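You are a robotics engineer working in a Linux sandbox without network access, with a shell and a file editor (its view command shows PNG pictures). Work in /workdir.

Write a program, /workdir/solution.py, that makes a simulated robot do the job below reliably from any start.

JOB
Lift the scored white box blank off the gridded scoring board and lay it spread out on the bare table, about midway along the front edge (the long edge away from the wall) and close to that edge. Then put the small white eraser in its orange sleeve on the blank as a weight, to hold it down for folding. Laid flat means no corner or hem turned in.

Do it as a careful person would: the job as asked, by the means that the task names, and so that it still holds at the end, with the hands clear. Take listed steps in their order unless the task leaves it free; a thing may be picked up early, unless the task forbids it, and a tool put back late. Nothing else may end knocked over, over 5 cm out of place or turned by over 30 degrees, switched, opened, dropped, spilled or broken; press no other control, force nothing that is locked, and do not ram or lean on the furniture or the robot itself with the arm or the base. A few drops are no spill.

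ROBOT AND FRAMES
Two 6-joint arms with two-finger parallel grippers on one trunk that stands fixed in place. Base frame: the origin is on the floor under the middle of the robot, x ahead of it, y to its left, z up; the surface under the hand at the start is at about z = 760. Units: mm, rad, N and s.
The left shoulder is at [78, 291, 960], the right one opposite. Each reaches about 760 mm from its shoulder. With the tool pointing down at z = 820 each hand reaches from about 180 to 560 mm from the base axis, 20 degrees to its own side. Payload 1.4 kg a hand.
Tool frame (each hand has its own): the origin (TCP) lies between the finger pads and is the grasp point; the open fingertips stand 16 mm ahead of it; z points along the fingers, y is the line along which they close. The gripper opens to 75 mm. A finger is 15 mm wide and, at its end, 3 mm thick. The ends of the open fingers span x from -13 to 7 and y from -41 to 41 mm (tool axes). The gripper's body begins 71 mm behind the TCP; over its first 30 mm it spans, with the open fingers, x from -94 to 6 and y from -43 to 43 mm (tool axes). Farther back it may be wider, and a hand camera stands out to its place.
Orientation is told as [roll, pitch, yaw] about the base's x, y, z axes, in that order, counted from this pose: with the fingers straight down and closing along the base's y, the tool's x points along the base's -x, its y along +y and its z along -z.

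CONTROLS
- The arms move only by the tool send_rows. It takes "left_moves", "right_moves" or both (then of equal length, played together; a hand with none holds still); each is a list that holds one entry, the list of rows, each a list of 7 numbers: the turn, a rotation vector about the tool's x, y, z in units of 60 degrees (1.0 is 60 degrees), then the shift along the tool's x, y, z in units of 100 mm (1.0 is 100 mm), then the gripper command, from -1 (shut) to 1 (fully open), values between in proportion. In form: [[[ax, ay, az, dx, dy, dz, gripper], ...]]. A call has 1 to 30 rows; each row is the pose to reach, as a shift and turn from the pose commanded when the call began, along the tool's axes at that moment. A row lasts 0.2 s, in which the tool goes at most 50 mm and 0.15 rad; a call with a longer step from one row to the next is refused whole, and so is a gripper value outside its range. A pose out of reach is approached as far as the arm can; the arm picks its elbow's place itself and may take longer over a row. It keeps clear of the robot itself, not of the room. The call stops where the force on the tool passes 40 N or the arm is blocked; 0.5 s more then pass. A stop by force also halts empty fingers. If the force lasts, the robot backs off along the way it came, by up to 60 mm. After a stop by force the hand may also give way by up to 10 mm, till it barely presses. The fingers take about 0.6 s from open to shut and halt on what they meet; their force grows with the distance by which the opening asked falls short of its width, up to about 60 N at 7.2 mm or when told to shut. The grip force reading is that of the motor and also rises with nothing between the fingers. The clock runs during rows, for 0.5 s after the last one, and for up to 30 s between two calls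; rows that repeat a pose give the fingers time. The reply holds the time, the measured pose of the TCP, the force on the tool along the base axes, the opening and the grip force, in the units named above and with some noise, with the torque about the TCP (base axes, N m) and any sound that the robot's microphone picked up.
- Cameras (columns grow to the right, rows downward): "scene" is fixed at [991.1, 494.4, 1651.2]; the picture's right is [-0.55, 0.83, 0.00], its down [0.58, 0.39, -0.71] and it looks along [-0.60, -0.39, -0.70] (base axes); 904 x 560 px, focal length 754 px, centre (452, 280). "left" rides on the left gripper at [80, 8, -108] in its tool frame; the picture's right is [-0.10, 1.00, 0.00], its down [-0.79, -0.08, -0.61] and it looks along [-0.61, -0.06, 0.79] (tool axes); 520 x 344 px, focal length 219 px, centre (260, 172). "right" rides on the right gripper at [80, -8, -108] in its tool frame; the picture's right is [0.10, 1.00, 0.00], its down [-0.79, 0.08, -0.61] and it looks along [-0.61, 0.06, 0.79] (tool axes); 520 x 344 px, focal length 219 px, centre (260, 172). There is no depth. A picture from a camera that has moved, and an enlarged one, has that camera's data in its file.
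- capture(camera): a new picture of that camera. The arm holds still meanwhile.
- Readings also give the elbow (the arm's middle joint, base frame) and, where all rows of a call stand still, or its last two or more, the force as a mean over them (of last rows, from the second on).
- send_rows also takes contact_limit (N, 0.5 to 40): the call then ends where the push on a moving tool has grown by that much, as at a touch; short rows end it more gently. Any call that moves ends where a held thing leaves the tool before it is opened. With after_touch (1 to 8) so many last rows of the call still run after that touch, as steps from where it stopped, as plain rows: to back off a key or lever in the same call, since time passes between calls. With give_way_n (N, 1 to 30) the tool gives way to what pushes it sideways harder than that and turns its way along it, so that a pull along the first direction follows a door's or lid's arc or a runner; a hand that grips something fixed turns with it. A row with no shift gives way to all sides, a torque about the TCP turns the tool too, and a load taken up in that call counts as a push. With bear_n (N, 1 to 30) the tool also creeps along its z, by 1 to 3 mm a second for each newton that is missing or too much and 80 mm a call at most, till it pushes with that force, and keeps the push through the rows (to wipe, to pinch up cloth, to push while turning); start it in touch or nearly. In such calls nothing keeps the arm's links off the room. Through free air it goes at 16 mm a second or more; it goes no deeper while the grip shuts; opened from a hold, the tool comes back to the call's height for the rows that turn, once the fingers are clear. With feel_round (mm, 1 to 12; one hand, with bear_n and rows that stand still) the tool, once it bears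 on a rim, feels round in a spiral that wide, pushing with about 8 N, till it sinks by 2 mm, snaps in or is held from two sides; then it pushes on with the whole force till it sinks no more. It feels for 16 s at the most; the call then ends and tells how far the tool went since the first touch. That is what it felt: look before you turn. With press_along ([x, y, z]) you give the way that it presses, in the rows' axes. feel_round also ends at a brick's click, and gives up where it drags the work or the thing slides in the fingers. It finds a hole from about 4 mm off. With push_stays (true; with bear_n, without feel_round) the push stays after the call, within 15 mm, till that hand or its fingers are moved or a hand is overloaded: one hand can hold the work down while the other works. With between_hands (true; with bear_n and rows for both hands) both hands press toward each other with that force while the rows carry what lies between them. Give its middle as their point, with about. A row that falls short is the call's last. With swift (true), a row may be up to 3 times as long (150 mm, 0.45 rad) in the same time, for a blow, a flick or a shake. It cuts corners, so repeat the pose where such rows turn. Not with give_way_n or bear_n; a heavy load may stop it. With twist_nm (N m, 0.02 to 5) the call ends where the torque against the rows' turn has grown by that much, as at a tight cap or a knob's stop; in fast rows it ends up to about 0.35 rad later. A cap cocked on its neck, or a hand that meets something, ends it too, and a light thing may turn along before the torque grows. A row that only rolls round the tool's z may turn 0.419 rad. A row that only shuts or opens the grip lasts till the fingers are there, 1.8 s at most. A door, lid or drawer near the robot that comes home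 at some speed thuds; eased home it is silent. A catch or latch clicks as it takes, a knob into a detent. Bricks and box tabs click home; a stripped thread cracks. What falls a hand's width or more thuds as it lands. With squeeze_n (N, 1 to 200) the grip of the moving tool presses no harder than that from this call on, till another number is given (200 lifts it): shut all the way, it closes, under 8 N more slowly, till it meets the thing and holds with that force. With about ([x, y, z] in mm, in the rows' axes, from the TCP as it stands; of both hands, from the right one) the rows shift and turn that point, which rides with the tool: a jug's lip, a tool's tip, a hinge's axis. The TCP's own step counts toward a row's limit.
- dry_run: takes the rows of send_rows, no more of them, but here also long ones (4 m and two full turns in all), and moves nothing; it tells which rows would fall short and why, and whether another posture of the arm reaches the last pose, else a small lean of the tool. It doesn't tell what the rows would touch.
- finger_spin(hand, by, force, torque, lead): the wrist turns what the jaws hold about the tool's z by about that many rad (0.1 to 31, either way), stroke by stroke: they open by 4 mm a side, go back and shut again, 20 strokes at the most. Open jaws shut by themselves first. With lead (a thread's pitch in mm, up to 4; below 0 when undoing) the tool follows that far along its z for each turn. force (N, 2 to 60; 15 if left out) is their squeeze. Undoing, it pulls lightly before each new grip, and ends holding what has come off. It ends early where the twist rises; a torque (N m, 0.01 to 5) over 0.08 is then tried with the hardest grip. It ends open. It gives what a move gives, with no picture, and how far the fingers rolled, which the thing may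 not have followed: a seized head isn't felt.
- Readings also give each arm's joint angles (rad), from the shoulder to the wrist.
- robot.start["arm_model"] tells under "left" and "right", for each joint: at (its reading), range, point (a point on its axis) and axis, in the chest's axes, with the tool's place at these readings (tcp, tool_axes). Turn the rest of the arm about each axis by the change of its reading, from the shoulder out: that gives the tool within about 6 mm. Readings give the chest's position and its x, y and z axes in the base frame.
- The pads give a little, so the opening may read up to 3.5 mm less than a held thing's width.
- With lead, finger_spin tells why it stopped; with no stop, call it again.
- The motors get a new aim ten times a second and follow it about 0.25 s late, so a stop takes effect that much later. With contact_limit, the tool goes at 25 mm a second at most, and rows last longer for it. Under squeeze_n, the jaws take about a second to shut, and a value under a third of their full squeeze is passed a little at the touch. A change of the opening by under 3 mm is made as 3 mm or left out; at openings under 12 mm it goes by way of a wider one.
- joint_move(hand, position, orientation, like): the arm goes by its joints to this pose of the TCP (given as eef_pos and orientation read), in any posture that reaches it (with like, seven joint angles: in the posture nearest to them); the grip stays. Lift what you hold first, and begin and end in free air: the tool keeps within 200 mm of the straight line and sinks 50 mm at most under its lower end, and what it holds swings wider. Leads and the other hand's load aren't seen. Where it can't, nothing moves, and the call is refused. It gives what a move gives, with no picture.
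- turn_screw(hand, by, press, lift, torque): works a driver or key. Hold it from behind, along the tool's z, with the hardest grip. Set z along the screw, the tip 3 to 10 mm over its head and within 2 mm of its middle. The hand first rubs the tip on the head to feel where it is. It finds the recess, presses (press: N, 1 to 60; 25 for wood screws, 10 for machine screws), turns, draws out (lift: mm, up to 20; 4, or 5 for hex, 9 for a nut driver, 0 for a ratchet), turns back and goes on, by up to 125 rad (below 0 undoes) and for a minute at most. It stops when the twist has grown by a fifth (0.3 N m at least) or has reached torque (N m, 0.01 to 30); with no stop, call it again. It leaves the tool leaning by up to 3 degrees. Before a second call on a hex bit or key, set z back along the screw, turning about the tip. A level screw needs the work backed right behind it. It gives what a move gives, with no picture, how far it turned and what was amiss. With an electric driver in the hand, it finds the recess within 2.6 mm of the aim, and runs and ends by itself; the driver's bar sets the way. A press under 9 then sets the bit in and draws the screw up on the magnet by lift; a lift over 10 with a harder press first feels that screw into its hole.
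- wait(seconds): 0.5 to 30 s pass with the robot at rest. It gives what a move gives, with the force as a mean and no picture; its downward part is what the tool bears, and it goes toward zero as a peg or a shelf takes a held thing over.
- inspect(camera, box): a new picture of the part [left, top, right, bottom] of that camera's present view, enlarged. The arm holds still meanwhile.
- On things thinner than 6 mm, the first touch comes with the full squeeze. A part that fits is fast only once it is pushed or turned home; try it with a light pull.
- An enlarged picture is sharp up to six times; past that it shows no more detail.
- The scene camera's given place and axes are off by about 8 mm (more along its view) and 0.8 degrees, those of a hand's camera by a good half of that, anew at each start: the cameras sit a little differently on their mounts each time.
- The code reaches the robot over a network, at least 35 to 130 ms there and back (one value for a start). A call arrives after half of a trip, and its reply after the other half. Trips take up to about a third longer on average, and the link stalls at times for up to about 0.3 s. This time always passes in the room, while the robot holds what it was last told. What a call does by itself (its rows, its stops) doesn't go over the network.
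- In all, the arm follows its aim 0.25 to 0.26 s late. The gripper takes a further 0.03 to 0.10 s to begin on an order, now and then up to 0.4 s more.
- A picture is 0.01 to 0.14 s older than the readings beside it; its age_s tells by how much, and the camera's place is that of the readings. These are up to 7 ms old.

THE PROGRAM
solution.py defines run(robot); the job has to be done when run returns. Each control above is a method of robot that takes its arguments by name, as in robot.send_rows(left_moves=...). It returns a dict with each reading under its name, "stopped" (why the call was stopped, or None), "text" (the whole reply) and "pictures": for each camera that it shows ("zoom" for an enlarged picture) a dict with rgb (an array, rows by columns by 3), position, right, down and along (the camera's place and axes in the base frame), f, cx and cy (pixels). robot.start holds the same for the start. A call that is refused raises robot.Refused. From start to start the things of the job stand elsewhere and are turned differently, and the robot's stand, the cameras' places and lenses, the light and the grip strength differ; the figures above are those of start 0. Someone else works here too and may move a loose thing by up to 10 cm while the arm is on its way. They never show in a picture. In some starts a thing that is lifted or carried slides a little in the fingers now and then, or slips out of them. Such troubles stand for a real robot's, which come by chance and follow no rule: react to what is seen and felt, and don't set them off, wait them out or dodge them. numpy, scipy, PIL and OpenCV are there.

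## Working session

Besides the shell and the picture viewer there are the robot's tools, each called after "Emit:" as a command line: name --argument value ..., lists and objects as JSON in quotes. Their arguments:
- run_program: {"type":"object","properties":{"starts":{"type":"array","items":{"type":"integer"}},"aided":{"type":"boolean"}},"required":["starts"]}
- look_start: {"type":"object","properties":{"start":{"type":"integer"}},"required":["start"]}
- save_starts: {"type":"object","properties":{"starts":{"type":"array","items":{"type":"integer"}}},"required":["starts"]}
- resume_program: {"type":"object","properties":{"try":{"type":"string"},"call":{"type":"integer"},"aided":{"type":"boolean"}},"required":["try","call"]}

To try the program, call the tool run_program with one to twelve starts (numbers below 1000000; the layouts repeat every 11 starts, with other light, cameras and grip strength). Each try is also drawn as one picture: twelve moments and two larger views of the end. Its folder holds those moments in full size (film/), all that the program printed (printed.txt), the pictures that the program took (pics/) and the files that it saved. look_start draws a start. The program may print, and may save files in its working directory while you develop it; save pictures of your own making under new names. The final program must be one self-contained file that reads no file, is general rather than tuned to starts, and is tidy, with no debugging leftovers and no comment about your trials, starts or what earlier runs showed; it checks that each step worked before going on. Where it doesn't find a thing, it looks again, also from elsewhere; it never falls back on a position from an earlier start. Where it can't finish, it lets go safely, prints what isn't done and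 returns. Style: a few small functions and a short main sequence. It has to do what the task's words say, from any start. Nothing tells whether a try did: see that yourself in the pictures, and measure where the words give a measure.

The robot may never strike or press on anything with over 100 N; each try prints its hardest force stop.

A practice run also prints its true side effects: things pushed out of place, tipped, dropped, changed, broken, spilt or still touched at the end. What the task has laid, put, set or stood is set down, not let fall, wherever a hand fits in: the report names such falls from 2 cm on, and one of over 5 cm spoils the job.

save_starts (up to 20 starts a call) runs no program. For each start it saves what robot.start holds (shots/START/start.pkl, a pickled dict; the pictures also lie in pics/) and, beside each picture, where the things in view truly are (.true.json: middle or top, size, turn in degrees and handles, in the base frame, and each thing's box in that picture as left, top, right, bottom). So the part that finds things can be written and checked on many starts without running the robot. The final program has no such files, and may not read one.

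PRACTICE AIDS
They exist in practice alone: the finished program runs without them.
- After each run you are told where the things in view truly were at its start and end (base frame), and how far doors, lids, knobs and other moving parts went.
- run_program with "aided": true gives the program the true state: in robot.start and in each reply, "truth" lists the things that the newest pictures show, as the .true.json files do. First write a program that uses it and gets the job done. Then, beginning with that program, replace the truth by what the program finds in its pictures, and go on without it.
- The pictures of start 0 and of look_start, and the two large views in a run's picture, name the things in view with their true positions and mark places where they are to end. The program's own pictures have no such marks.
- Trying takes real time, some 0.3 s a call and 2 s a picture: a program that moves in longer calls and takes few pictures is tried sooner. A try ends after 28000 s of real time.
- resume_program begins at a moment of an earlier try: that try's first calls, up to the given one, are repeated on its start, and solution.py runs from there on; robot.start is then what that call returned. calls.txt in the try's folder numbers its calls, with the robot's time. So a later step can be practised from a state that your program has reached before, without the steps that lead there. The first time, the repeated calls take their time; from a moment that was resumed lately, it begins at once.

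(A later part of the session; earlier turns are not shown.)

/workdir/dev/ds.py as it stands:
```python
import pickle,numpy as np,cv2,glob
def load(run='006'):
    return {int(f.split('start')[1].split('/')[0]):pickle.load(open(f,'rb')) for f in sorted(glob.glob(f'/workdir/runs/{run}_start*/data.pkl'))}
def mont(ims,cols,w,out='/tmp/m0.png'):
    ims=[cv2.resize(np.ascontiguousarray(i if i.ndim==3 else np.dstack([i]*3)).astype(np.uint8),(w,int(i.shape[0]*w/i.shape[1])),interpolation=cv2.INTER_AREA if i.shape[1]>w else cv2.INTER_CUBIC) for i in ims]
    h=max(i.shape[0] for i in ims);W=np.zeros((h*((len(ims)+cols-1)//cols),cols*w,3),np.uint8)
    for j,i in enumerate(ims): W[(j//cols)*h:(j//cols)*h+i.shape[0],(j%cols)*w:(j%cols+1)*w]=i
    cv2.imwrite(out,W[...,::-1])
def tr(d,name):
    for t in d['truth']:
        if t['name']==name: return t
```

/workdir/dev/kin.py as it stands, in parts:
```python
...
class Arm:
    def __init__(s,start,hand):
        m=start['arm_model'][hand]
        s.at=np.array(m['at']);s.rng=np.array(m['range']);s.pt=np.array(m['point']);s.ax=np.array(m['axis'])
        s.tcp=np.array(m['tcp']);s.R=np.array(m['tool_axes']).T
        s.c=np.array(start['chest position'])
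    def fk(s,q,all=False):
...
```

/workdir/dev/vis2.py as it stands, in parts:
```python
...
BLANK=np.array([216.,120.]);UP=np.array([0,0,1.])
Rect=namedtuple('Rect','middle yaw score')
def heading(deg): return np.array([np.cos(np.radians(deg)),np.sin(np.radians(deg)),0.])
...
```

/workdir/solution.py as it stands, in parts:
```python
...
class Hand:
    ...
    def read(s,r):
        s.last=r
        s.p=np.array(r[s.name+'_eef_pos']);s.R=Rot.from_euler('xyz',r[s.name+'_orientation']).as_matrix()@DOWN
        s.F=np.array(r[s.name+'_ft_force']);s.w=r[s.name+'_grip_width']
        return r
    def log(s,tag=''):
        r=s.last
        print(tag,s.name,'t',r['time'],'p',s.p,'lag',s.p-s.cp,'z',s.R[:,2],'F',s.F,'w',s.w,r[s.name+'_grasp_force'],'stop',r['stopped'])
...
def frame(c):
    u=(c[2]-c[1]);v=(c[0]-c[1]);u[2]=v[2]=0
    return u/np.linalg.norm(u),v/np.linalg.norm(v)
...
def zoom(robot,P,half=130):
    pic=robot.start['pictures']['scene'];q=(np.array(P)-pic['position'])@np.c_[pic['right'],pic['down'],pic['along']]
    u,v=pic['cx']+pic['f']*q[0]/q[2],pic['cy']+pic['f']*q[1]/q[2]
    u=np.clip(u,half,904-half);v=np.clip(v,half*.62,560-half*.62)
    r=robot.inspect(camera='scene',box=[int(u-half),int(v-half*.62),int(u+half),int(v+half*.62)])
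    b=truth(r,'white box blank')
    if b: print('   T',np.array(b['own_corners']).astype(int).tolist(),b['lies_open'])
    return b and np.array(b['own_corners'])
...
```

```bash
cd /workdir/dev; cat > main.py <<'E'
"""Lift the box blank off the scoring board, lay it at the table's front edge and weight it with the eraser.

The blank is too thin to take off a flat top, so a fingertip first slides it part way over the
board's right rim, where the fingers can pinch it. Every step starts from a new look.
Lengths are in mm and angles in degrees, in the base frame.
"""
from collections import namedtuple

import cv2
import numpy as np
from scipy.ndimage import gaussian_filter1d, map_coordinates
from scipy.optimize import least_squares
from scipy.spatial.transform import Rotation

TABLE_Z = 760.0
BOARD_Z = 779.0
BLANK = np.array([216.0, 120.0])
ERASER = np.array([62.0, 22.0, 12.0])
SLEEVE = 40.0       # length of the eraser's orange part
RIM = 8.0           # width of the board's dark border
TIP = 16.0          # the fingertips stand this far ahead of the TCP
MARGIN = 35.0       # table left free between the front edge and the blank
GRIP_ALONG = 76.0   # the pinch lies this far from the blank's near corner, past its slit tab
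GRIP_DEPTH = 24.0
OVERHANG = 38.0
UP = np.array([0.0, 0.0, 1.0])

Found = namedtuple("Found", "middle yaw score")
Table = namedtuple("Table", "edge middle")


class NotDone(Exception):
    """The job cannot be finished."""


def heading(angle):
    return np.array([np.cos(np.radians(angle)), np.sin(np.radians(angle)), 0.0])


def turn(angle):
    return Rotation.from_euler("z", angle, degrees=True).as_matrix()


def wrap(angle, centre=0.0):
    """The direction of the same line that lies within 90 degrees of centre."""
    return (angle - centre + 90) % 180 - 90 + centre


def pointing(azimuth, dip, roll=0.0):
    """Tool axes for fingers along azimuth and dip; at roll 90 one finger lies over the other."""
    z = heading(azimuth) * np.cos(np.radians(dip)) - UP * np.sin(np.radians(dip))
    y = heading(azimuth + 90)
    return np.c_[np.cross(y, z), y, z] @ turn(roll)


def on_blank(blank, along, across):
    """The point at these distances from the blank's middle."""
    return blank.middle + turn(blank.yaw) @ [along, across, 0]


def corners(blank):
    return np.array([on_blank(blank, *(BLANK / 2 * [i, j])) for i in (-1, 1) for j in (-1, 1)])


# ---------------------------------------------------------------- seeing

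class View:
    """A picture with its camera."""

    def __init__(self, picture):
        self.rgb = np.ascontiguousarray(picture["rgb"])
        self.place = np.array(picture["position"], float)
        self.axes = Rotation.from_matrix(np.c_[picture["right"], picture["down"], picture["along"]]).as_matrix()
        self.focal = picture["f"]
        self.centre = np.array([picture["cx"], picture["cy"]]) - 0.5

    def rays(self, pixels):
        return np.c_[(pixels - self.centre) / self.focal, np.ones(len(pixels))] @ self.axes.T

    def pixels(self, points):
        local = (points - self.place) @ self.axes
        return self.centre + self.focal * local[..., :2] / np.maximum(local[..., 2:], 1e-3)

    def correct(self, tilt, pivot):
        self.axes = tilt @ self.axes
        self.place = pivot + tilt @ (self.place - pivot)

    def plan(self, middle, half, res):
        """The colours of a level square round middle, indexed [x, y]; NaN where it is not seen."""
        steps = np.arange(-half, half + res / 2, res)
        grid = middle + steps[:, None, None] * heading(0) + steps[None, :, None] * heading(90)
        where = self.pixels(grid).astype(np.float32)
        return cv2.remap(self.rgb.astype(np.float32), where[..., 0], where[..., 1], cv2.INTER_LINEAR,
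                         borderValue=(np.nan,) * 3)


def camera_tilt(views):
    """The turn from the camera's read axes to its true ones: it squares the room's straight lines."""
    middles, spans = [], []
    for view in views:
        lines = cv2.createLineSegmentDetector().detect(cv2.cvtColor(view.rgb, cv2.COLOR_RGB2GRAY))[0]
        lines = np.zeros((0, 2, 2)) if lines is None else lines.reshape(-1, 2, 2)
        lines = lines[np.linalg.norm(lines[:, 0] - lines[:, 1], axis=1) > 12]
        a, b = view.rays(lines[:, 0]), view.rays(lines[:, 1])
        middles.append((a + b) / 2)
        spans.append((a - b) / 2 * view.focal)
    middles, spans = np.vstack(middles), np.vstack(spans)
    if len(middles) < 20:
        return np.eye(3)
    lengths, normals = np.linalg.norm(spans, axis=1), np.cross(middles, spans)

    def misses(vector):
        tilt = Rotation.from_rotvec(vector).as_matrix()
        aside = np.maximum((middles ** 2).sum(1) - (tilt @ middles.T) ** 2, 1e-3)
        return (np.abs(tilt @ normals.T) / np.sqrt(aside)).min(-2)

    def polish(vector):
        for slack in (0.012, 0.004):
            fit = least_squares(lambda w: misses(w) / (0.15 + slack * lengths), vector, loss="cauchy")
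            vector = fit.x
        return fit

    trials = np.radians(np.mgrid[-9:10:1.5, -9:10:1.5, -9:10:1.5].reshape(3, -1).T)
    trials = trials[np.linalg.norm(trials, axis=1) < np.radians(10.5)]
    votes = np.exp(-(misses(trials) / (0.3 + 0.02 * lengths)) ** 2) @ np.sqrt(lengths)
    best = min(map(polish, trials[np.argsort(-votes)[:4]]), key=lambda fit: fit.cost)
    return Rotation.from_rotvec(best.x).as_matrix()


def box_means(image, res):
    """A function that gives, for each place, the image's mean over a box set off from that place."""
    size, pad = len(image), int(150 / res)
    sums = cv2.integral(np.pad(image, pad), sdepth=cv2.CV_32F)

    def mean(u0, u1, v0, v1):
        u0, u1, v0, v1 = (pad + int(np.floor(d / res + 1)) for d in (u0, u1, v0, v1))
        rows = sums[u1:u1 + size] - sums[u0:u0 + size]
        return (rows[:, v1:v1 + size] - rows[:, v0:v0 + size]) / ((u1 - u0) * (v1 - v0))
    return mean


def best_match(maps, res, yaws, rate):
    """Score, offset, yaw and scale of the best match; rate yields (scale, scores) for the turned maps."""
    size, best = len(maps[0]), (-np.inf,)
    middle = (size - 1) / 2
    for yaw in yaws:
        warp = cv2.getRotationMatrix2D((middle, middle), -yaw, 1)
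        turned = [cv2.warpAffine(m.astype(np.float32), warp, (size, size), borderValue=np.nan) for m in maps]
        for scale, scores in rate(*turned):
            i, j = np.unravel_index(scores.argmax(), scores.shape)
            if scores[i, j] > best[0]:
                best = (scores[i, j], turn(yaw) @ [i - middle, j - middle, 0] * res, yaw, scale)
    return best


def card_maps(plan, res):
    """How much each place looks like warm white card rather than bluish grid, and how plain it is."""
    seen = np.isfinite(plan[..., 0])
    rgb = np.nan_to_num(plan)
    rgb = cv2.GaussianBlur(rgb / max(np.percentile(rgb.min(2), 98), 60), (0, 0), 0.6)
    unruled = cv2.morphologyEx(rgb[..., 0], cv2.MORPH_OPEN, cv2.getStructuringElement(cv2.MORPH_ELLIPSE, (5, 5)))
    warmth = cv2.GaussianBlur(rgb[..., 0] - rgb[..., 2], (0, 0), 1.5 / res)
    white = rgb.min(2) > np.maximum(0.3, 0.7 * rgb.max(2))
    card = np.where(white, unruled + 1.5 * warmth, np.minimum(unruled, rgb.min(2)))
    card[cv2.erode(seen.astype(np.uint8), np.ones((3, 3))) == 0] = np.nan
    return card, np.clip(1.3 - 50 * np.hypot(*np.gradient(card)), 0, 1) * white


def fit_outline(card, res, pose):
    """Refine (x, y, yaw, scale) of the blank on the steepest falls of the card map round its outline."""
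    outward = np.repeat([[1, 0], [-1, 0], [0, 1], [0, -1]], 12, axis=0)
    outline = (outward + np.tile(np.linspace(-0.85, 0.85, 12), 4)[:, None] * outward[:, ::-1]) * BLANK / 2

    def place(p):
        axes = turn(p[2])[:2, :2].T
        return p[:2] + p[3] * outline @ axes, outward @ axes

    for reach in (10, 6):
        points, normals = place(pose)
        steps = np.arange(-reach, reach + 0.1, 0.5)
        samples = (points[:, None] + steps[:, None] * normals[:, None]) / res + (len(card) - 1) / 2
        profiles = map_coordinates(card, np.moveaxis(samples, 2, 0), order=1, cval=np.nan)
        falls = np.nan_to_num(-gaussian_filter1d(profiles, 2.5, order=1, mode="nearest"))
        clear = falls.max(1) > 0.003
        edges = points + steps[falls.argmax(1), None] * normals
        if clear.sum() >= 12:
            pose = least_squares(lambda p: ((edges - place(p)[0]) * place(p)[1]).sum(1)[clear], pose, loss="cauchy").x
    return pose


def find_blank(view, near, half=260, res=2.0):
    """The plain white rectangle of the blank's shape; its known size gives its distance."""
    def rate(card, plain):
        slopes = [(np.roll(card, -2, axis) - np.roll(card, 2, axis)) / 0.08 for axis in (0, 1)]
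        sides = [box_means(np.nan_to_num(np.clip(sign * slope, 0, 1) + 0.4 * np.clip(-sign * slope, 0, 1), nan=0.3), res)
                 for slope in slopes for sign in (1, -1)]
        u, v = 0.4 * BLANK
        fault = 1 - box_means(np.nan_to_num(plain, nan=0.4), res)(-u, u, -v, v)
        for scale in np.arange(0.85, 1.16, 0.03):
            a, b = scale * BLANK / 2
            outline = (sides[0](-a - 1, -a + 1, -v, v) + sides[1](a - 1, a + 1, -v, v)
                       + sides[2](-u, u, -b - 1, -b + 1) + sides[3](-u, u, b - 1, b + 1))
            yield scale, outline / 4 - fault

    maps = card_maps(view.plan(near, half, res), res)
    score, offset, yaw, scale = best_match(maps, res, range(0, 180, 3), rate)
    x, y, yaw, scale = fit_outline(maps[0], res, np.r_[offset[:2], yaw, scale])
    return Found(view.place + (near + [x, y, 0] - view.place) / scale, wrap(yaw), score)


def find_eraser(view, near, half, res):
    """The orange sleeve with the white end; near gives the height of its top."""
    def ramp(value, low, high):
        return np.clip((value - low) / (high - low), 0, 1)

    def rate(*maps):
        orange, white = (box_means(np.nan_to_num(m), res) for m in maps)
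        end, side = ERASER[:2] / 2
        seam = SLEEVE - end
        fills, spills = [], []
        for mean, start, stop, beyond in ((orange, -end, seam, -end - 9), (white, seam, end, end + 1)):
            fills.append(mean(start, stop, -side, side))
            spills.append([mean(start, stop, side + 1, side + 9), mean(start, stop, -side - 9, -side - 1),
                           mean(beyond, beyond + 8, -side, side)])
        fills, spills = np.array(fills), np.array(spills)
        yield 1, (fills.min(0) + fills.mean(0)) / 2 - 0.3 * spills.mean((0, 1)) - 0.6 * spills.max(1).prod(0)

    rgb = np.nan_to_num(view.plan(near, half, res)) + 4
    (red, green, blue), least = np.moveaxis(rgb, 2, 0), rgb.min(2)
    light = max(np.percentile(red, 99), 120)
    orange = ramp(red / light, 0.35, 0.5) * ramp(red / green, 1.25, 1.45) * ramp(red / blue, 1.6, 2.1)
    white = ramp(least / light, 0.25, 0.45) * ramp(least / rgb.max(2), 0.6, 0.72)
    score, offset, yaw, _ = best_match((orange, white), res, range(0, 360, 4), rate)
    return Found(near + offset, yaw, score)


def find_rim(view, blank, half=140):
    """The y of the board's right side: the first dark line to the right of the blank's middle."""
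    grey = view.plan(blank.middle + [25, 0, 0], half, 1.0).mean(2)
    dark = (grey < 0.55 * np.nanpercentile(grey, 60)).sum(0) > 0.25 * np.maximum(np.isfinite(grey).sum(0), 60)
    lines = np.flatnonzero(dark[:half + 5])
    return blank.middle[1] + lines[-1] - half - RIM if len(lines) else None


def bare_wood(view, middle, half, res):
    """Where the plan shows the dark table top, and where it shows anything."""
    red, green, _ = np.moveaxis(view.plan(middle, half, res) + 4, 2, 0)
    return (red > 1.45 * green) & (green < 0.3 * np.percentile(view.rgb[..., 1], 90)), np.isfinite(green)


def find_table_corner(view, side, half=500, res=4.0):
    """The x of the table's front edge and the y of its end on that side, or None."""
    middle = np.array([400, side * 750, TABLE_Z])
    wood, seen = (m[:, ::side] for m in bare_wood(view, middle, half, res))
    crossing = wood.sum(0) > 25
    share = wood[:, crossing].sum(1) / np.maximum(seen[:, crossing].sum(1), 1)
    rises = np.convolve(share, [1] * 6 + [-1] * 6, "same")
    first = np.argmax(rises > 0.6 * rises.max())
    front = first + np.argmax(rises[first:first + 8])
    along = np.flatnonzero(wood[front + 2:front + 50].mean(0) > 0.25)
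    if rises.max() < 2.5 or not len(along) or not seen[front + 25, min(along[-1] + 8, len(seen) - 1)]:
        return None
    return middle[0] - half + (front - 0.5) * res, middle[1] + side * (along[-1] * res - half)


# ---------------------------------------------------------------- moving

class Arm:
    """One arm. It trails its command, so the command (aim) is kept apart from the reading (at)."""

    def __init__(self, robot, name):
        self.robot, self.name = robot, name
        self.side = 1 if name == "left" else -1
        self.model = {key: np.array(value) for key, value in robot.start["arm_model"][name].items()}
        self.chest = np.array(robot.start["chest position"])
        self.read(robot.start)
        self.aim, self.aim_axes, self.gap = self.at, self.axes, 75.0
        self.tilt = np.eye(3)

    def read(self, reply):
        self.at = np.array(reply[self.name + "_eef_pos"], float)
        self.axes = Rotation.from_euler("xyz", reply[self.name + "_orientation"]).as_matrix() @ pointing(0, 90)
        self.width = reply[self.name + "_grip_width"]
        return reply

    def reaches(self, point, axes):
        """Whether the pose lies within the joints' ranges, with some room to spare."""
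        model, joints = self.model, [0, 1, 3, 4, 5, 6]

        def miss(angles):
            tcp, tool = model["tcp"], model["tool_axes"].T
            for joint, angle in zip(joints[::-1], angles[::-1]):
                swing = Rotation.from_rotvec(model["axis"][joint] * (angle - model["at"][joint])).as_matrix()
                tcp, tool = model["point"][joint] + swing @ (tcp - model["point"][joint]), swing @ tool
            return np.r_[tcp + self.chest - point, 200 * Rotation.from_matrix(tool @ axes.T).as_rotvec()]

        low, high = (model["range"][joints] + [0.1, -0.1]).T
        low[2] = 0.55  # keeps the elbow bent
        return least_squares(miss, np.clip(model["at"][joints], low + 0.01, high - 0.01), bounds=(low, high)).cost < 1

    def move(self, point, axes=None, gap=None, step=35, hold=0, **options):
        """Go straight to the pose; tells whether the move ran to its end."""
        point = np.array(point, float)
        axes = self.aim_axes if axes is None else self.tilt.T @ axes
        self.gap = self.gap if gap is None else gap
        shift = self.aim_axes.T @ (point - self.aim)
        swing = Rotation.from_matrix(self.aim_axes.T @ axes).as_rotvec()
        count = int(np.clip(np.ceil(max(np.linalg.norm(shift) / step, np.linalg.norm(swing) / 0.12)), 1, 30 - hold))
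        rows = [[*(swing * part * 3 / np.pi).tolist(), *(shift * part / 100).tolist(), self.gap / 37.5 - 1]
                for part in np.minimum(np.arange(1, count + hold + 1) / count, 1)]
        reply = self.read(self.robot.send_rows(**{self.name + "_moves": [rows]}, **options))
        self.aim, self.aim_axes = (self.at, self.axes) if reply["stopped"] else (point, axes)
        return not reply["stopped"]

    def shift(self, by, **options):
        return self.move(self.aim + by, **options)

    def settle(self, point, axes=None, **options):
        """Move, then make up for the lag until the reading is at the point."""
        self.move(point + np.clip(self.aim - self.at, -8, 8), axes, **options)
        for _ in range(3):
            if np.linalg.norm(point - self.at) > 2:
                self.shift(np.clip(point - self.at, -10, 10))

    def touch_down(self, depth=70, push=12):
        """Sink until the reading stays behind the command by push mm more than it does in free air."""
        self.shift(-6 * UP, step=4)
        free, floor = np.clip(self.at[2] - self.aim[2], 4, 10), self.at[2] - depth
        while self.at[2] - self.aim[2] < free + push:
            if self.at[2] < floor:
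                raise NotDone("the %s hand found nothing to stand on" % self.name)
            self.shift(-5 * UP, step=4)

    def ease_off(self, by):
        """Raise the command until the hand has truly risen by so much."""
        level = self.at[2]
        self.shift(UP * max(self.at[2] - self.aim[2], 0))
        for _ in range(10):
            if self.at[2] < level + by:
                self.shift(3 * UP)

    def look(self, target, half):
        """A wide picture and one enlarged round the target, with the camera's true axes."""
        views = [View(self.robot.capture(camera=self.name)["pictures"][self.name])]
        views[0].correct(self.tilt, self.at)
        ring = views[0].pixels(np.array([target + half * heading(angle) for angle in range(0, 360, 45)]))
        views[0].correct(self.tilt.T, self.at)
        size = np.array(views[0].rgb.shape[1::-1])
        first = np.clip(ring.min(0), 0, size - 90)
        box = np.r_[first, np.clip(ring.max(0), first + 90, size)].astype(int).tolist()
        views.append(View(self.robot.inspect(camera=self.name, box=box)["pictures"]["zoom"]))
        self.tilt = camera_tilt(views)
        for view in views:
            view.correct(self.tilt, self.at)
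        return views

    def travel(self, point, axes, gap=None):
        """A long move through free air, to a posture whose tilt is not known yet."""
        if self.at[2] < 900:
            self.move([*self.aim[:2], min(930, max(point[2], self.aim[2]))])
        self.tilt = np.eye(3)
        self.move(point, axes, gap, step=45, hold=1)

    def park(self):
        self.travel([300, self.side * 400, 1000], pointing(0, 90))


# ---------------------------------------------------------------- the table

def survey_table(left, right):
    """The front edge's x and the y midway between the table's ends."""
    found = []
    for arm in (left, right):
        for out, dip in ((540, 58), (600, 45), (400, 70)):
            arm.travel([300, arm.side * out, 1060], pointing(arm.side * 80, dip))
            corner = find_table_corner(arm.look(np.array([350, arm.side * 850, TABLE_Z]), 300)[0], arm.side)
            if corner:
                break
        else:
            raise NotDone("the table's %s end was not found, so nothing was moved" % arm.name)
        found.append(corner)
    left.park()
    return Table(*np.mean(found, axis=0))


# ---------------------------------------------------------------- the blank

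def blank_goal(table, yaw=90):
    depth = np.abs(heading(yaw)[:2]) @ BLANK
    return np.array([table.edge + min(MARGIN + depth / 2, 120), table.middle, TABLE_Z])


def lies_in_place(blank, table):
    gaps = corners(blank)[:, 0] - table.edge
    return 12 < gaps.min() < MARGIN + 25 and gaps.max() < 232 and abs(blank.middle[1] - table.middle) < 50


def look_for_blank(arm, spot):
    """The blank near the spot and the view that shows it best; (None, None) if it is not there."""
    poses = [(pointing(45, 30, 90), [-64, -90, 224])] if arm.side < 0 and spot[0] > 540 else []
    poses += [(pointing(-arm.side * azimuth, dip), [0, 0, 230]) for azimuth, dip in ((90, 82), (60, 75), (20, 65), (20, 50))]
    for axes, offset in poses:
        point = spot - axes @ offset
        if point[0] > 200 and arm.reaches(point, axes):
            arm.travel(point, axes, gap=0)
            sights = [(find_blank(view, spot), view) for view in arm.look(spot, 170)]
            blank, view = max(sights, key=lambda sight: sight[0].score)
            return (blank, view) if blank.score > 0.72 else (None, None)
    return None, None


def locate_blank(arm, table, expected):
    """Look where the blank is expected, then over the rest of the table."""
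    spots = [np.array([table.edge + back, table.middle + aside, TABLE_Z + 10])
             for aside in (0, -170, 170) for back in (480, 290, 110)]
    for spot in [expected] + sorted(spots, key=lambda s: np.linalg.norm(s - expected)):
        blank, view = look_for_blank(arm, spot)
        if blank and np.linalg.norm((blank.middle - spot)[:2]) > 70:
            closer = look_for_blank(arm, np.r_[blank.middle[:2], spot[2]])
            blank, view = closer if closer[0] else (blank, view)
        if blank:
            return blank, view
    raise NotDone("the blank was not found")


def lies_on_table(blank, view):
    wood, seen = bare_wood(view, blank.middle, 130, 4.0)
    return wood.sum() > 0.2 * seen.sum()


def slide(arm, point, axes, by, twist=0.0):
    """Press the shut fingertips on the card at the point and draw it along; gives the card's height."""
    tcp = point - TIP * axes[:, 2]
    arm.move(tcp + 70 * UP, axes, gap=0)
    arm.settle(tcp + 28 * UP)
    arm.touch_down(push=14)
    level = arm.at[2] + TIP * axes[2, 2]
    goal = (arm.at if np.linalg.norm(by) < 1 else tcp + (arm.at - tcp)) + by
    arm.move(arm.aim + by, turn(twist) @ axes, step=6)
    arm.shift(np.clip(goal - arm.at, -15, 15) * [1, 1, 0], step=5)
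    arm.shift(70 * UP)
    return level


def grip_edge(blank):
    """The place on the blank's right edge where it is to be pinched."""
    return on_blank(blank, GRIP_ALONG - BLANK[0] / 2, -BLANK[1] / 2)


def slide_over_rim(arm, blank, rim):
    """Draw the blank over the board's rim, not so far that it tips; gives the board's height."""
    across = max(rim - OVERHANG - grip_edge(blank)[1], rim + RIM + 16 - blank.middle[1])
    axes = pointing(45, 32, 90)
    for short in range(25, 100, 10):
        point = on_blank(blank, -short, 8)
        if arm.reaches(point - TIP * axes[:, 2], axes):
            return slide(arm, point, axes, np.array([0, min(across, 0), 0]))
    raise NotDone("the blank lies out of reach on the board")


def pinch_blank(arm, blank, rim, level, gap=26.0):
    """Run the lower finger in under the overhang and shut; gives the fingers' azimuth."""
    tip = grip_edge(blank) + GRIP_DEPTH * heading(blank.yaw + 90)
    tip[1:] = min(tip[1], rim - 12), level - 10
    for azimuth in np.clip(blank.yaw + np.arange(45, -10, -5), 25, 75):
        axes = pointing(azimuth, 32, 90)
        tcp = tip - TIP * axes[:, 2] + gap / 2 * axes[:, 1]
        if arm.reaches(tcp, axes):
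            break
    else:
        raise NotDone("the blank's edge is out of reach")
    slant = heading(max(azimuth - blank.yaw, 5))
    run_up = min((GRIP_DEPTH + 16) / slant[1], (GRIP_ALONG + 14) / slant[0]) * heading(azimuth)
    arm.move(tcp - run_up + 45 * UP, axes, gap)
    arm.settle(tcp - run_up, step=12)
    arm.settle(tcp, step=8)
    arm.shift(16 * UP, gap=0, step=4, hold=3)
    return azimuth


def carry_blank(arm, blank, azimuth, table):
    """Lift the pinched blank clear and lay it out along the front edge, its hanging end first."""
    swing = min(90 - blank.yaw, 122 - azimuth)
    held = blank.middle + 25 * heading(azimuth) - arm.at
    end = blank_goal(table, blank.yaw + swing) - turn(swing) @ held * [1, 1, 0]
    lead = 50 * heading(blank.yaw + swing)
    final = azimuth + swing
    path = [(arm.aim + 60 * UP, None, 10),
            (np.r_[arm.aim[:2] - 50 * heading(20)[:2], 965], None, 15),
            (end + lead + [90, -20, 205], pointing((azimuth + final) / 2, 30, 90), 22),
            (end + lead + 170 * UP, pointing(final, 32, 90), 18),
            (end + 45 * UP, pointing(final, 38, 90), 10)]
    for point, axes, step in path:
        if arm.width < 0.6 or not arm.move(point, axes, step=step):
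            break
    return release_blank(arm)


def release_blank(arm):
    """Set down what the fingers still pinch and draw them out; gives where the blank should be."""
    back = -heading(np.degrees(np.arctan2(arm.axes[1, 2], arm.axes[0, 2])))
    spot = np.r_[(arm.at - 80 * back)[:2], TABLE_Z + 10]
    if arm.width >= 0.6:
        arm.touch_down(depth=arm.at[2] - TABLE_Z + 30, push=8)
        arm.shift(16 * UP, gap=16, hold=2)
        arm.shift(65 * back + 12 * UP, step=8)
    elif arm.at[2] < BOARD_Z + 40:
        arm.shift(60 * back + 10 * UP, gap=20, step=10)
    return spot


def nudge_blank(arm, blank, table):
    """Slide the blank over the table to its place; gives that place."""
    twist = np.clip(90 - wrap(blank.yaw, 90), -30, 30)
    goal = blank_goal(table, blank.yaw + twist)
    point = np.r_[max(blank.middle[0], table.edge + 25), blank.middle[1:]]
    by = (goal - blank.middle) * [1, 1, 0]
    for axes in (pointing(azimuth, dip, 90) for dip in (88, 70, 55, 40) for azimuth in (90, 60, 40)):
        if arm.reaches(point - TIP * axes[:, 2], axes) and arm.reaches(point + by, turn(twist) @ axes):
            arm.move(point + 130 * UP, axes)
            slide(arm, point, axes, by, twist)
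            return goal
    raise NotDone("the blank lies out of reach on the table")


def place_blank(arm, table, expected):
    """Bring the blank from wherever it lies to its place at the front edge."""
    level, misses = None, 0
    for _ in range(12):
        blank, view = locate_blank(arm, table, expected)
        expected = np.r_[blank.middle[:2], expected[2]]
        rim = None if lies_on_table(blank, view) else find_rim(view, blank)
        if lies_in_place(blank, table):
            arm.park()
            return blank
        if rim is None:
            expected = nudge_blank(arm, blank, table)
        elif level is None or (grip_edge(blank)[1] > rim - OVERHANG + 8 and blank.middle[1] > rim + RIM + 22):
            level = slide_over_rim(arm, blank, rim)
            expected[1] = rim + 35
        else:
            azimuth = pinch_blank(arm, blank, rim, level + (0, -3, 3)[misses % 3])
            misses += arm.width < 0.6
            expected = carry_blank(arm, blank, azimuth, table)
    raise NotDone("the blank is not laid out at the front edge")


# ---------------------------------------------------------------- the eraser

def see_eraser(arm, spot, half, res):
    eraser = max((find_eraser(view, spot, half, res) for view in arm.look(spot, 0.8 * half)), key=lambda e: e.score)
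    return eraser if eraser.score > 0.62 else None


def locate_eraser(arms, table, expected=None):
    """The eraser and the arm on its side of the table."""
    spots = [np.array([table.edge + back, table.middle + aside, TABLE_Z + ERASER[2]])
             for aside in (280, 0, 520, -280) for back in (330, 120, 500)]
    for spot in spots if expected is None else [expected] + spots:
        arm = arms[int(spot[1] < -100)]
        poses = [pointing(azimuth, dip) for dip in (85, 70, 55) for azimuth in (0, -60 * arm.side)]
        for axes in poses:
            point = spot - 240 * axes[:, 2]
            if point[0] > 220 and arm.reaches(point, axes):
                arm.travel(point, axes, gap=75)
                eraser = see_eraser(arm, spot, 260, 2.0)
                if eraser:
                    return eraser, arms[int(eraser.middle[1] < -100)]
                break
    raise NotDone("the blank is laid out, but the eraser was not found")


def eraser_grip(arm, eraser):
    """Azimuth and dip, as upright and square as reach allows, to take the eraser by its long sides."""
    along = wrap(eraser.yaw, 20 * arm.side)
    for dip, skew in sorted(((d, s) for d in (90, 80, 70, 60, 52) for s in (0, -15, 15, -30, 30)),
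                            key=lambda pose: 1.5 * abs(pose[1]) - pose[0]):
        for azimuth in (along + skew, along + skew - 180 * np.sign(along)):
            axes = pointing(azimuth, dip)
            if all(arm.reaches(eraser.middle + rise, axes) for rise in (0, 40 * UP - 40 * axes[:, 2])):
                return azimuth, dip
    raise NotDone("the blank is laid out, but the eraser is out of reach")


def take_eraser(arm, eraser):
    """Close in by sight, feel for the table and grip; gives the fingers' dip, or None at a miss."""
    for _ in range(4):
        azimuth, dip = eraser_grip(arm, eraser)
        axes = pointing(azimuth, dip)
        arm.move(eraser.middle + 40 * UP - 40 * axes[:, 2], axes, gap=56, hold=1)
        before, eraser = eraser, see_eraser(arm, eraser.middle, 120, 1.5)
        if not eraser:
            return None
        if np.linalg.norm(eraser.middle - before.middle) < 15 and abs(wrap(eraser.yaw - before.yaw)) < 10:
            break
    for _ in range(3):
        tcp = eraser.middle - 9 * UP - TIP * axes[:, 2]
        arm.settle(tcp + 28 * UP, axes, step=15)
        arm.touch_down(push=8)
        tips = arm.at + TIP * axes[:, 2]
        arm.ease_off(1.5)
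        eraser = see_eraser(arm, tips + 10 * UP, 70, 1.0)
        if not eraser:
            break
        miss = turn(-azimuth) @ (eraser.middle - arm.at - 10 * axes[:, 2])
        if abs(miss[0]) < 10 and abs(miss[1]) < 8 and abs(wrap(eraser.yaw - azimuth)) < 40:
            arm.shift(0, gap=0, hold=5, squeeze_n=25)
            if 8 < arm.width < 32:
                return dip
            arm.shift(0, gap=56, hold=2)
            break
        arm.shift(30 * UP)
    arm.shift(50 * UP)
    return None


def put_eraser(arm, dip, table, blank):
    """Carry the eraser low over the bare strip and set it on the middle of the blank."""
    height = arm.at[2] + 45
    goal = np.r_[blank.middle[:2], height]
    poses = [pointing(-arm.side * azimuth, dip) for azimuth in (90, 70, 45, 20)]
    axes = next((axes for axes in poses if arm.reaches(goal, axes)), poses[-1])
    path = [(np.r_[arm.aim[:2], height + 10], None), ([table.edge + 150, arm.aim[1], height + 10], None),
            (goal + 60 * UP, axes)]
    for point, pose in path:
        if not arm.move(point, pose, step=20) or arm.width < 8:
            return
    blank = max((find_blank(view, blank.middle) for view in arm.look(blank.middle, 170)), key=lambda b: b.score)
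    if blank.score > 0.6:
        goal[:2] = blank.middle[:2]
    arm.settle(goal - 15 * UP, axes, step=15)


def release_eraser(arm):
    """Set down what the fingers still hold; gives where the eraser should be."""
    if arm.width >= 8:
        arm.touch_down(depth=arm.at[2] - TABLE_Z + 30, push=7)
    arm.shift(3 * UP, gap=48, hold=2)
    arm.shift(60 * UP, step=12)
    return np.r_[arm.at[:2], TABLE_Z + ERASER[2]]


def weighs_down(eraser, blank):
    offset = turn(-blank.yaw) @ (eraser.middle - blank.middle)
    return abs(offset[0]) < 60 and abs(offset[1]) < 32


def run(robot):
    left, right = arms = Arm(robot, "left"), Arm(robot, "right")
    try:
        table = survey_table(left, right)
        blank = place_blank(right, table, np.array([table.edge + 480, table.middle, BOARD_Z]))
        expected = None
        for _ in range(6):
            eraser, arm = locate_eraser(arms, table, expected)
            expected = eraser.middle
            dip = take_eraser(arm, eraser)
            if dip is None:
                continue
            put_eraser(arm, dip, table, blank)
            expected = release_eraser(arm)
            blank, view = locate_blank(arm, table, blank_goal(table))
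            eraser = find_eraser(view, blank.middle + ERASER[2] * UP, 130, 1.5)
            if eraser.score > 0.55 and weighs_down(eraser, blank):
                print("Done")
                break
        else:
            raise NotDone("the blank is laid out, but the eraser is not on it")
    except NotDone as reason:
        print("Not done:", reason)
    for arm in arms:
        arm.park()
E
cat > debug.py <<'E'


# ---- dev only
import pickle as _pk, functools as _ft, traceback as _tb
np.set_printoptions(precision=0,suppress=True,linewidth=200)
_LOG=open('log.txt','w');_T={};_V=[];_N=[0]
def _p(*a): print(*a,file=_LOG,flush=True)
def _fmt(x):
    if isinstance(x,Found): return f'F({x.middle.round().astype(int).tolist()},{x.yaw:.0f},{x.score:.2f})'
    if isinstance(x,(tuple,list)): return '('+','.join(_fmt(i) for i in x)+')'
    if isinstance(x,np.ndarray): return str(x.round().astype(int).tolist())
    if isinstance(x,(float,np.floating)): return f'{x:.1f}'
    if isinstance(x,(View,Arm)): return type(x).__name__[0]
    return str(x)
def _tr():
    s='';b=_T.get('white box blank');e=_T.get('eraser')
    if b:
        c=np.array(b['own_corners']);d=c[2]-c[1]+c[3]-c[0]
        s+=f" B{np.array(b['centre']).astype(int).tolist()} {np.degrees(np.arctan2(d[1],d[0])):.0f} z{c[:,2].astype(int).tolist()}"
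    if e: s+=f" E{np.array(e['centre']).astype(int).tolist()} {e['yaw']:.0f}"
    return s
class _Robot:
    def __init__(s,r): s._r=r;s.start=r.start;s.Refused=r.Refused;s._note(r.start)
    def _note(s,x):
        for t in x.get('truth') or []: _T[t['name']]=t
    def __getattr__(s,n):
        def f(**k):
            x=getattr(s._r,n)(**k);s._note(x);_N[0]+=1
            if x.get('stopped'): _p('  STOP call',_N[0],x['stopped'])
            for w in('thud','click','crack'):
                if w in x['text']: _p('  SOUND call',_N[0],w)
            return x
        return f
def _wrap(f,show_truth=False):
    @_ft.wraps(f)
    def g(*a,**k):
        r=f(*a,**k);arm=a[0] if a and isinstance(a[0],Arm) else None
        _p(_N[0],f.__name__,_fmt(r),f'@{_fmt(arm.at)} lag{_fmt(arm.at-arm.aim)} w{arm.width}' if arm else '',_tr() if show_truth else '')
        return r
    return g
for _n in 'survey_table find_table_corner find_rim slide pinch_blank release_blank take_eraser put_eraser release_eraser eraser_grip'.split():
    if _n in globals(): globals()[_n]=_wrap(globals()[_n])
for _n in 'look_for_blank see_eraser'.split(): globals()[_n]=_wrap(globals()[_n],True)
Arm.touch_down=_wrap(Arm.touch_down)
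_look=Arm.look
def _look2(s,target,half):
    v=_look(s,target,half)
    _V.append(dict(n=_N[0],hand=s.name,target=target,views=[dict(x.__dict__) for x in v],at=s.at,tilt=s.tilt,truth=dict(_T)))
    _p('  tilt',np.degrees(Rotation.from_matrix(s.tilt).as_rotvec()).round(1).tolist())
    return v
Arm.look=_look2
_run=run
def run(robot):
    try: _run(_Robot(robot))
    except Exception: _p(_tb.format_exc());raise
    finally: _pk.dump(_V,open('views.pkl','wb'))
E
cat main.py debug.py > ../solution.py
cat > /tmp/t.py <<'E'
import sys,time;sys.path.insert(0,'/workdir/dev')
from ds import *;from main import *
np.set_printoptions(precision=1,suppress=True,linewidth=190)
D=load();ims=[]
def V(d,t,h):
    v=View(d[t]['pic']);v.correct(camera_tilt([v]),d[t][h][0]);return v
for s,d in D.items():
    e=tr(d['erA'],'eraser') or tr(d['erB'],'eraser');c=np.array(e['centre']);out=f'{s}'
    for t,hr in (('erA',(280,2.)),('erB',(80,1.)),('A',(400,2.)),('endR',(400,2.))):
        v=V(d,t,'L' if t[1:2]=='r' else 'R');t0=time.time()
        b=find_eraser(v,np.array(dict(erA=[550,250,772.],erB=c+[0,0,6],A=[700,-100,772.],endR=[500,-600,772.])[t]),*hr)
        out+=f' |{t} {(b.middle-c)[:2].round().astype(int)} {(b.yaw-e["yaw"]+180)%360-180:.0f} {b.score:.2f}'
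        if s==11: out+=f' {time.time()-t0:.1f}s'
    c=np.array(tr(d['B'],'white box blank')['centre'])
    for t in ('B','Bz','C'):
        v=V(d,t,'R');t0=time.time();b=find_blank(v,np.array([670,0,779.]));out+=f' |{t} {(b.middle-c).round().astype(int)} {b.score:.2f} {int(lies_on_table(b,v))}'
        if s==11: out+=f' {time.time()-t0:.1f}s'
    print(out,np.array([find_table_corner(V(d,t,t[-1]),k) or (0,0) for t,k in(('endL',1),('endR',-1))]).ravel().astype(int))
E
python /tmp/t.py
```

```text
11 |erA [  5 -10] -1 0.91 0.5s |erB [-1 -4] -1 0.93 0.2s |A [ 474 -253] -1 0.50 1.1s |endR [ 250 -790] -125 0.38 1.1s |B [-6 -6 10] 0.67 0 1.0s |Bz [-5 -4 10] 0.99 0 0.9s |C [ -37 -149  -12] 0.63 0 0.9s [ 238  898  234 -898]
12 |erA [ -2 -10] -5 0.89 |erB [-2 -7] -1 0.92 |A [ 521 -240] 43 0.49 |endR [ 191 -786] -13 0.34 |B [-7 -3  8] 1.00 0 |Bz [-10  -3  11] 0.99 0 |C [ -44 -138  -10] 0.62 0 [ 250  910  230 -902]
13 |erA [334 133] 34 0.23 |erB [1 4] 2 0.88 |A [ 429 -345] -98 0.53 |endR [ 258 -798] 154 0.48 |B [ 5 -5 -5] 0.73 0 |Bz [ 5 -4 -5] 0.73 0 |C [  5  -1 -13] 0.68 0 [ 126  866  130 -886]
14 |erA [-6 -5] -2 0.86 |erB [-7 -4] -2 0.90 |A [ -5 -23] 2 0.87 |endR [ 195 -747] 26 0.53 |B [ 2 -6 -6] 0.87 0 |Bz [ 0 -6 -1] 0.88 0 |C [ -35 -150  -22] 0.55 0 [ 190  902  182 -890]
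15 |erA [-1 -1] -2 0.90 |erB [-1  0] -2 0.92 |A [-19 -51] 2 0.83 |endR [ 160 -755] 66 0.48 |B [  7   3 -12] 0.87 0 |Bz [ 5  4 -8] 0.89 0 |C [-24 -36  25] 0.64 0 [ 182  910  178 -882]
16 |erA [20  7] -94 0.39 |erB [ 0 -7] 2 0.97 |A [ 439 -266] 2 0.58 |endR [ 229 -769] 122 0.43 |B [-2 -3  2] 0.86 0 |Bz [-4 -2  9] 0.86 0 |C [ -38 -150  -14] 0.61 0 [ 190  910  182 -734]
17 |erA [ 366 -320] 51 0.41 |erB [2 1] 3 0.92 |A [ 211 -699] -69 0.68 |endR [ 227 -782] 135 0.47 |B [ 2  3 -2] 0.71 0 |Bz [-1  2  2] 0.72 0 |C [ -37 -137  -16] 0.57 0 [ 182  938  182 -834]
18 |erA [0 0] 4 0.80 |erB [-31   2] 4 0.69 |A [ 360 -186] 32 0.57 |endR [  21 -753] -16 0.42 |B [-12  -6  21] 0.86 0 |Bz [-14  -6  26] 0.89 0 |C [  -8 -133  -13] 0.70 0 [ 174  870  186 -902]
19 |erA [-1 -6] 3 0.74 |erB [ 3 -2] 3 0.85 |A [ 401 -268] -169 0.59 |endR [ 169 -812] -1 0.49 |B [-1  0  3] 0.87 0 |Bz [-1  1  2] 0.96 0 |C [ -35 -137  -18] 0.59 0 [ 234  938  230 -842]
20 |erA [-9 -9] -2 0.89 |erB [-12  -6] -2 0.91 |A [  0 -14] -10 0.84 |endR [ 176 -774] 54 0.51 |B [-7 -6 -1] 0.77 0 |Bz [-7 -4 -1] 0.86 0 |C [ -45 -142  -22] 0.56 0 [ 198  882  174 -738]
21 |erA [ 3 -3] 1 0.92 |erB [-1 -4] 1 0.93 |A [4 2] -7 0.76 |endR [ 190 -747] -91 0.50 |B [ 3 -5 -3] 0.87 0 |Bz [ 3 -6 -3] 0.88 0 |C [ 3 -4 -7] 0.58 0 [ 186  914  182 -890]
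```

```bash
cd /workdir/dev; python - <<'E'
s=open('main.py').read()
s=s.replace("    goal = (arm.at if np.linalg.norm(by) < 1 else tcp + (arm.at - tcp)) + by\n","    goal = arm.at + by\n")
s=s.replace("eraser.score > 0.62","eraser.score > 0.65")
open('main.py','w').write(s)
E
cat main.py debug.py > ../solution.py
```

```text
(no output)
```

Emit:
run_program --starts '[22]' --aided true

```text
start 22: the program ran to its end; ended at 195 s after 139 calls; force stops 0; side effects: none; picture: runs/008_start22/film.png
truly, at the start (base frame, mm): white box blank middle [720.0, 32.0, 779.0], its own corners [[600.0, 64.0, 779.0], [630.0, -52.0, 779.0], [839.0, 0.0, 779.0], [810.0, 117.0, 779.0]], 100% lying open; table front strip top [355.0, 0.0, 760.0], turned -90.0 degrees; eraser middle [507.0, 287.0, 766.0], turned 5.0 degrees; swing-out ruler middle [569.0, -162.0, 773.0], turned to 0.0 degrees (shut 88.0, open 0.0); grid sheet middle [648.0, 1.0, 760.0], its own corners [[508.0, 217.0, 760.0], [508.0, -215.0, 760.0], [788.0, -215.0, 760.0], [788.0, 217.0, 760.0]], 100% lying open; orange box blank middle [615.0, 385.0, 760.0], its own corners [[510.0, 451.0, 761.0], [504.0, 330.0, 761.0], [720.0, 319.0, 761.0], [726.0, 439.0, 761.0]], 100% lying open; folded paper slip middle [667.0, -301.0, 769.0], its own corners [[624.0, -282.0, 762.0], [659.0, -348.0, 762.0], [661.0, -347.0, 763.0], [626.0, -281.0, 763.0]], 52% lying open; pulpboard coaster middle [535.0, -440.0, 761.0], turned -88.0 degrees
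truly, at the end (base frame, mm): white box blank middle [325.0, -16.0, 761.0], its own corners [[263.0, -123.0, 760.0], [383.0, -123.0, 774.0], [387.0, 91.0, 760.0], [267.0, 93.0, 760.0]], 100% lying open; table front strip top [355.0, 0.0, 760.0], turned -90.0 degrees; eraser middle [330.0, -12.0, 766.0], turned -91.0 degrees; pulpboard coaster middle [535.0, -440.0, 761.0], turned -88.0 degrees; note card middle [532.0, -585.0, 760.0], its own corners [[497.0, -520.0, 760.0], [490.0, -647.0, 760.0], [567.0, -651.0, 760.0], [573.0, -524.0, 760.0]], 100% lying open; rubber stamp middle [622.0, -455.0, 773.0], turned -81.0 degrees; rubber stamp middle [607.0, -538.0, 773.0], turned -111.0 degrees; orange box blank middle [615.0, 385.0, 760.0], its own corners [[510.0, 451.0, 761.0], [504.0, 330.0, 761.0], [720.0, 319.0, 761.0], [726.0, 439.0, 761.0]], 100% lying open; swing-out ruler middle [569.0, -162.0, 773.0], turned to -0.0 degrees (shut 88.0, open 0.0); paper offcut middle [655.0, -321.0, 760.0], its own corners [[591.0, -316.0, 760.0], [629.0, -380.0, 760.0], [719.0, -326.0, 760.0], [681.0, -262.0, 760.0]], 100% lying open; folded scrap paper middle [663.0, -312.0, 763.0], its own corners [[604.0, -289.0, 760.0], [656.0, -375.0, 760.0], [656.0, -374.0, 761.0], [605.0, -289.0, 761.0]], 51% lying open; folded paper slip middle [667.0, -301.0, 769.0], its own corners [[624.0, -282.0, 762.0], [659.0, -348.0, 762.0], [661.0, -347.0, 763.0], [626.0, -281.0, 763.0]], 52% lying open; rubber stamp middle [628.0, -635.0, 773.0], turned -62.0 degrees
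truly, parts that move: swing-out ruler turns from 88 (shut) to 0 (open) degrees: 0 at the start, 0 to 0 on the way, -0 at the end; clear guide rail turns from 0 (shut) to 92 (open) degrees: 91 at the start, 91 to 91 on the way, 91 at the end; scoring slider slides from 0 (shut) to 305 (open) mm: 0 at the start, 0 to 0 on the way, 0 at the end; scoring button slides from 0 (shut) to 2 (open) mm: -0 at the start, -0 to -0 on the way, -0 at the end; punch lever turns from 0 (shut) to 8 (open) degrees: -0 at the start, -0 to -0 on the way, -0 at the end
Not done: the blank was not found
```

```bash
cd /workdir; cat runs/008_start22/log.txt
```

```text
  tilt [0.5, 2.6, -0.8]
3 find_table_corner (238.0,894.0)  
  tilt [1.0, 1.4, 1.1]
6 find_table_corner (230.0,-898.0)  
7 survey_table (234.0,-2.0) @[300, 402, 1002] lag[0, 2, 2] w75.0 
  tilt [-1.4, 0.2, 0.6]
10 look_for_blank (F([717, 34, 785],14,0.97),V) @[562, -64, 970] lag[-1, -2, 1] w0.0  B[720, 32, 779] 14 z[779, 779, 779, 779] E[507, 287, 766] 5
10 find_rim -51.6  
20 touch_down None @[688, 30, 795] lag[7, 2, 21] w0.0 
23 slide 786.5 @[679, -36, 836] lag[-2, 3, -8] w0.0 
  tilt [-1.4, 0.1, 0.8]
27 look_for_blank (F([721, -21, 787],17,0.99),V) @[568, -75, 963] lag[2, 2, -6] w0.0  B[723, -19, 779] 17 z[779, 778, 779, 779] E[507, 287, 766] 5
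27 find_rim -59.9  
39 touch_down None @[692, -26, 793] lag[9, 2, 26] w0.0 
42 slide 784.8 @[679, -41, 829] lag[-3, 4, -8] w0.0 
  tilt [-1.2, 0.2, 0.9]
46 look_for_blank (F([723, -22, 787],19,0.99),V) @[570, -83, 961] lag[0, 2, -8] w0.0  B[724, -21, 779] 19 z[779, 778, 779, 779] E[507, 287, 766] 5
46 find_rim -59.1  
51 pinch_blank 48.5 @[697, -76, 793] lag[-1, -1, -10] w1.2 
66 touch_down None @[385, -63, 772] lag[0, 3, 18] w1.2 
68 release_blank [348, 9, 770] @[416, -120, 786] lag[1, 3, 4] w16.2 
  tilt [-1.8, -0.6, 1.3]
72 look_for_blank (F([324, -14, 770],89,0.72),V) @[317, -42, 948] lag[-1, 2, -44] w0.0  B[325, -16, 761] 89 z[760, 774, 760, 760] E[507, 287, 766] 5
  tilt [3.0, 0.3, -0.8]
76 see_eraser F([506, 282, 772],4,0.92) @[480, 279, 999] lag[-2, 1, 1] w75.0  B[325, -16, 761] 89 z[760, 774, 760, 760] E[507, 287, 766] 5
76 eraser_grip (4,90) @[480, 279, 999] lag[-2, 1, 1] w75.0 
  tilt [4.4, -1.6, -0.6]
79 see_eraser F([506, 287, 772],8,0.94) @[505, 282, 855] lag[-1, 0, 3] w56.1  B[325, -16, 761] 89 z[760, 774, 760, 760] E[507, 287, 766] 5
89 touch_down None @[510, 287, 776] lag[3, 0, 18] w56.1 
  tilt [4.1, 0.8, -2.9]
93 see_eraser F([506, 284, 770],4,0.96) @[508, 287, 778] lag[1, 0, -1] w56.1  B[325, -16, 761] 89 z[760, 774, 760, 760] E[507, 287, 766] 5
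94 take_eraser 90 @[506, 286, 780] lag[-1, 0, 0] w21.3 
  tilt [2.8, -1.6, -2.0]
101 put_eraser None @[324, -13, 809] lag[1, -1, 4] w21.3 
107 touch_down None @[324, -15, 786] lag[1, -2, 12] w21.3 
109 release_eraser [321, -10, 772] @[321, -10, 828] lag[-1, 3, -8] w48.3 
  tilt [2.7, -1.1, -1.8]
113 look_for_blank (None,None) @[328, 31, 985] lag[-1, 1, -3] w20.7  B[325, -16, 761] 89 z[760, 774, 760, 760] E[330, -12, 766] -91
  tilt [2.7, -1.8, -1.8]
116 look_for_blank (None,None) @[342, 31, 1001] lag[-2, 1, 3] w0.0  B[325, -16, 761] 89 z[760, 774, 760, 760] E[330, -12, 766] -91
  tilt [3.6, -3.2, -0.9]
119 look_for_blank (None,None) @[252, -137, 981] lag[0, 1, 3] w0.0  B[325, -16, 761] 89 z[760, 774, 760, 760] E[330, -12, 766] -91
  tilt [2.4, -0.7, -1.9]
122 look_for_blank (None,None) @[345, 201, 995] lag[1, 1, -3] w0.0  B[325, -16, 761] 89 z[760, 774, 760, 760] E[330, -12, 766] -91
  tilt [3.7, -1.5, -0.7]
125 look_for_blank (None,None) @[431, 35, 980] lag[-1, 4, 2] w0.0  B[325, -16, 761] 89 z[760, 774, 760, 760] E[330, -12, 766] -91
  tilt [4.3, -2.5, -0.2]
128 look_for_blank (None,None) @[384, -120, 947] lag[-1, 1, 1] w0.0  B[325, -16, 761] 89 z[760, 774, 760, 760] E[330, -12, 766] -91
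  tilt [2.8, -0.5, -1.3]
131 look_for_blank (None,None) @[493, 221, 994] lag[-2, 2, 2] w0.0  B[325, -16, 761] 89 z[760, 774, 760, 760] E[330, -12, 766] -91
  tilt [3.7, -0.6, 0.2]
134 look_for_blank (None,None) @[575, 51, 946] lag[0, 3, 0] w0.0  B[325, -16, 761] 89 z[760, 774, 760, 760] E[330, -12, 766] -91
134 look_for_blank (None,None) @[575, 51, 946] lag[0, 3, 0] w0.0  B[325, -16, 761] 89 z[760, 774, 760, 760] E[330, -12, 766] -91
  tilt [3.2, 0.2, 0.3]
137 look_for_blank (None,None) @[577, 220, 940] lag[2, 2, -6] w0.0  B[325, -16, 761] 89 z[760, 774, 760, 760] E[330, -12, 766] -91
```

```bash
cd /workdir/dev; cat > vw.py <<'E'
import pickle,glob,sys,numpy as np,cv2
from main import *
from ds import mont
def views(run):
    f=glob.glob(f'/workdir/runs/{run}*/views.pkl')[0];V=pickle.load(open(f,'rb'))
    for d in V:
        vs=[]
        for x in d['views']:
            v=View.__new__(View);v.__dict__.update(x);vs.append(v)
        d['views']=vs
    return {d['n']:d for d in V}
if __name__=='__main__':
    V=views(sys.argv[1]);mont([v.rgb for n in sys.argv[2:] for v in V[int(n)]['views']],4,440)
E
python vw.py 008_start22 10 46 72 113 79 93 101 3; ls ../runs/008_start22/film
```

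```text
00_0s.png
01_20s.png
02_31s.png
03_47s.png
04_63s.png
05_80s.png
06_91s.png
07_109s.png
08_129s.png
09_156s.png
10_175s.png
11_195s.pngTraceback (most recent call last):
  File "/workdir/dev/vw.py", line 13, in <module>
    V=views(sys.argv[1]);mont([v.rgb for n in sys.argv[2:] for v in V[int(n)]['views']],4,440)
                                                                    ~^^^^^^^^
KeyError: 101
```

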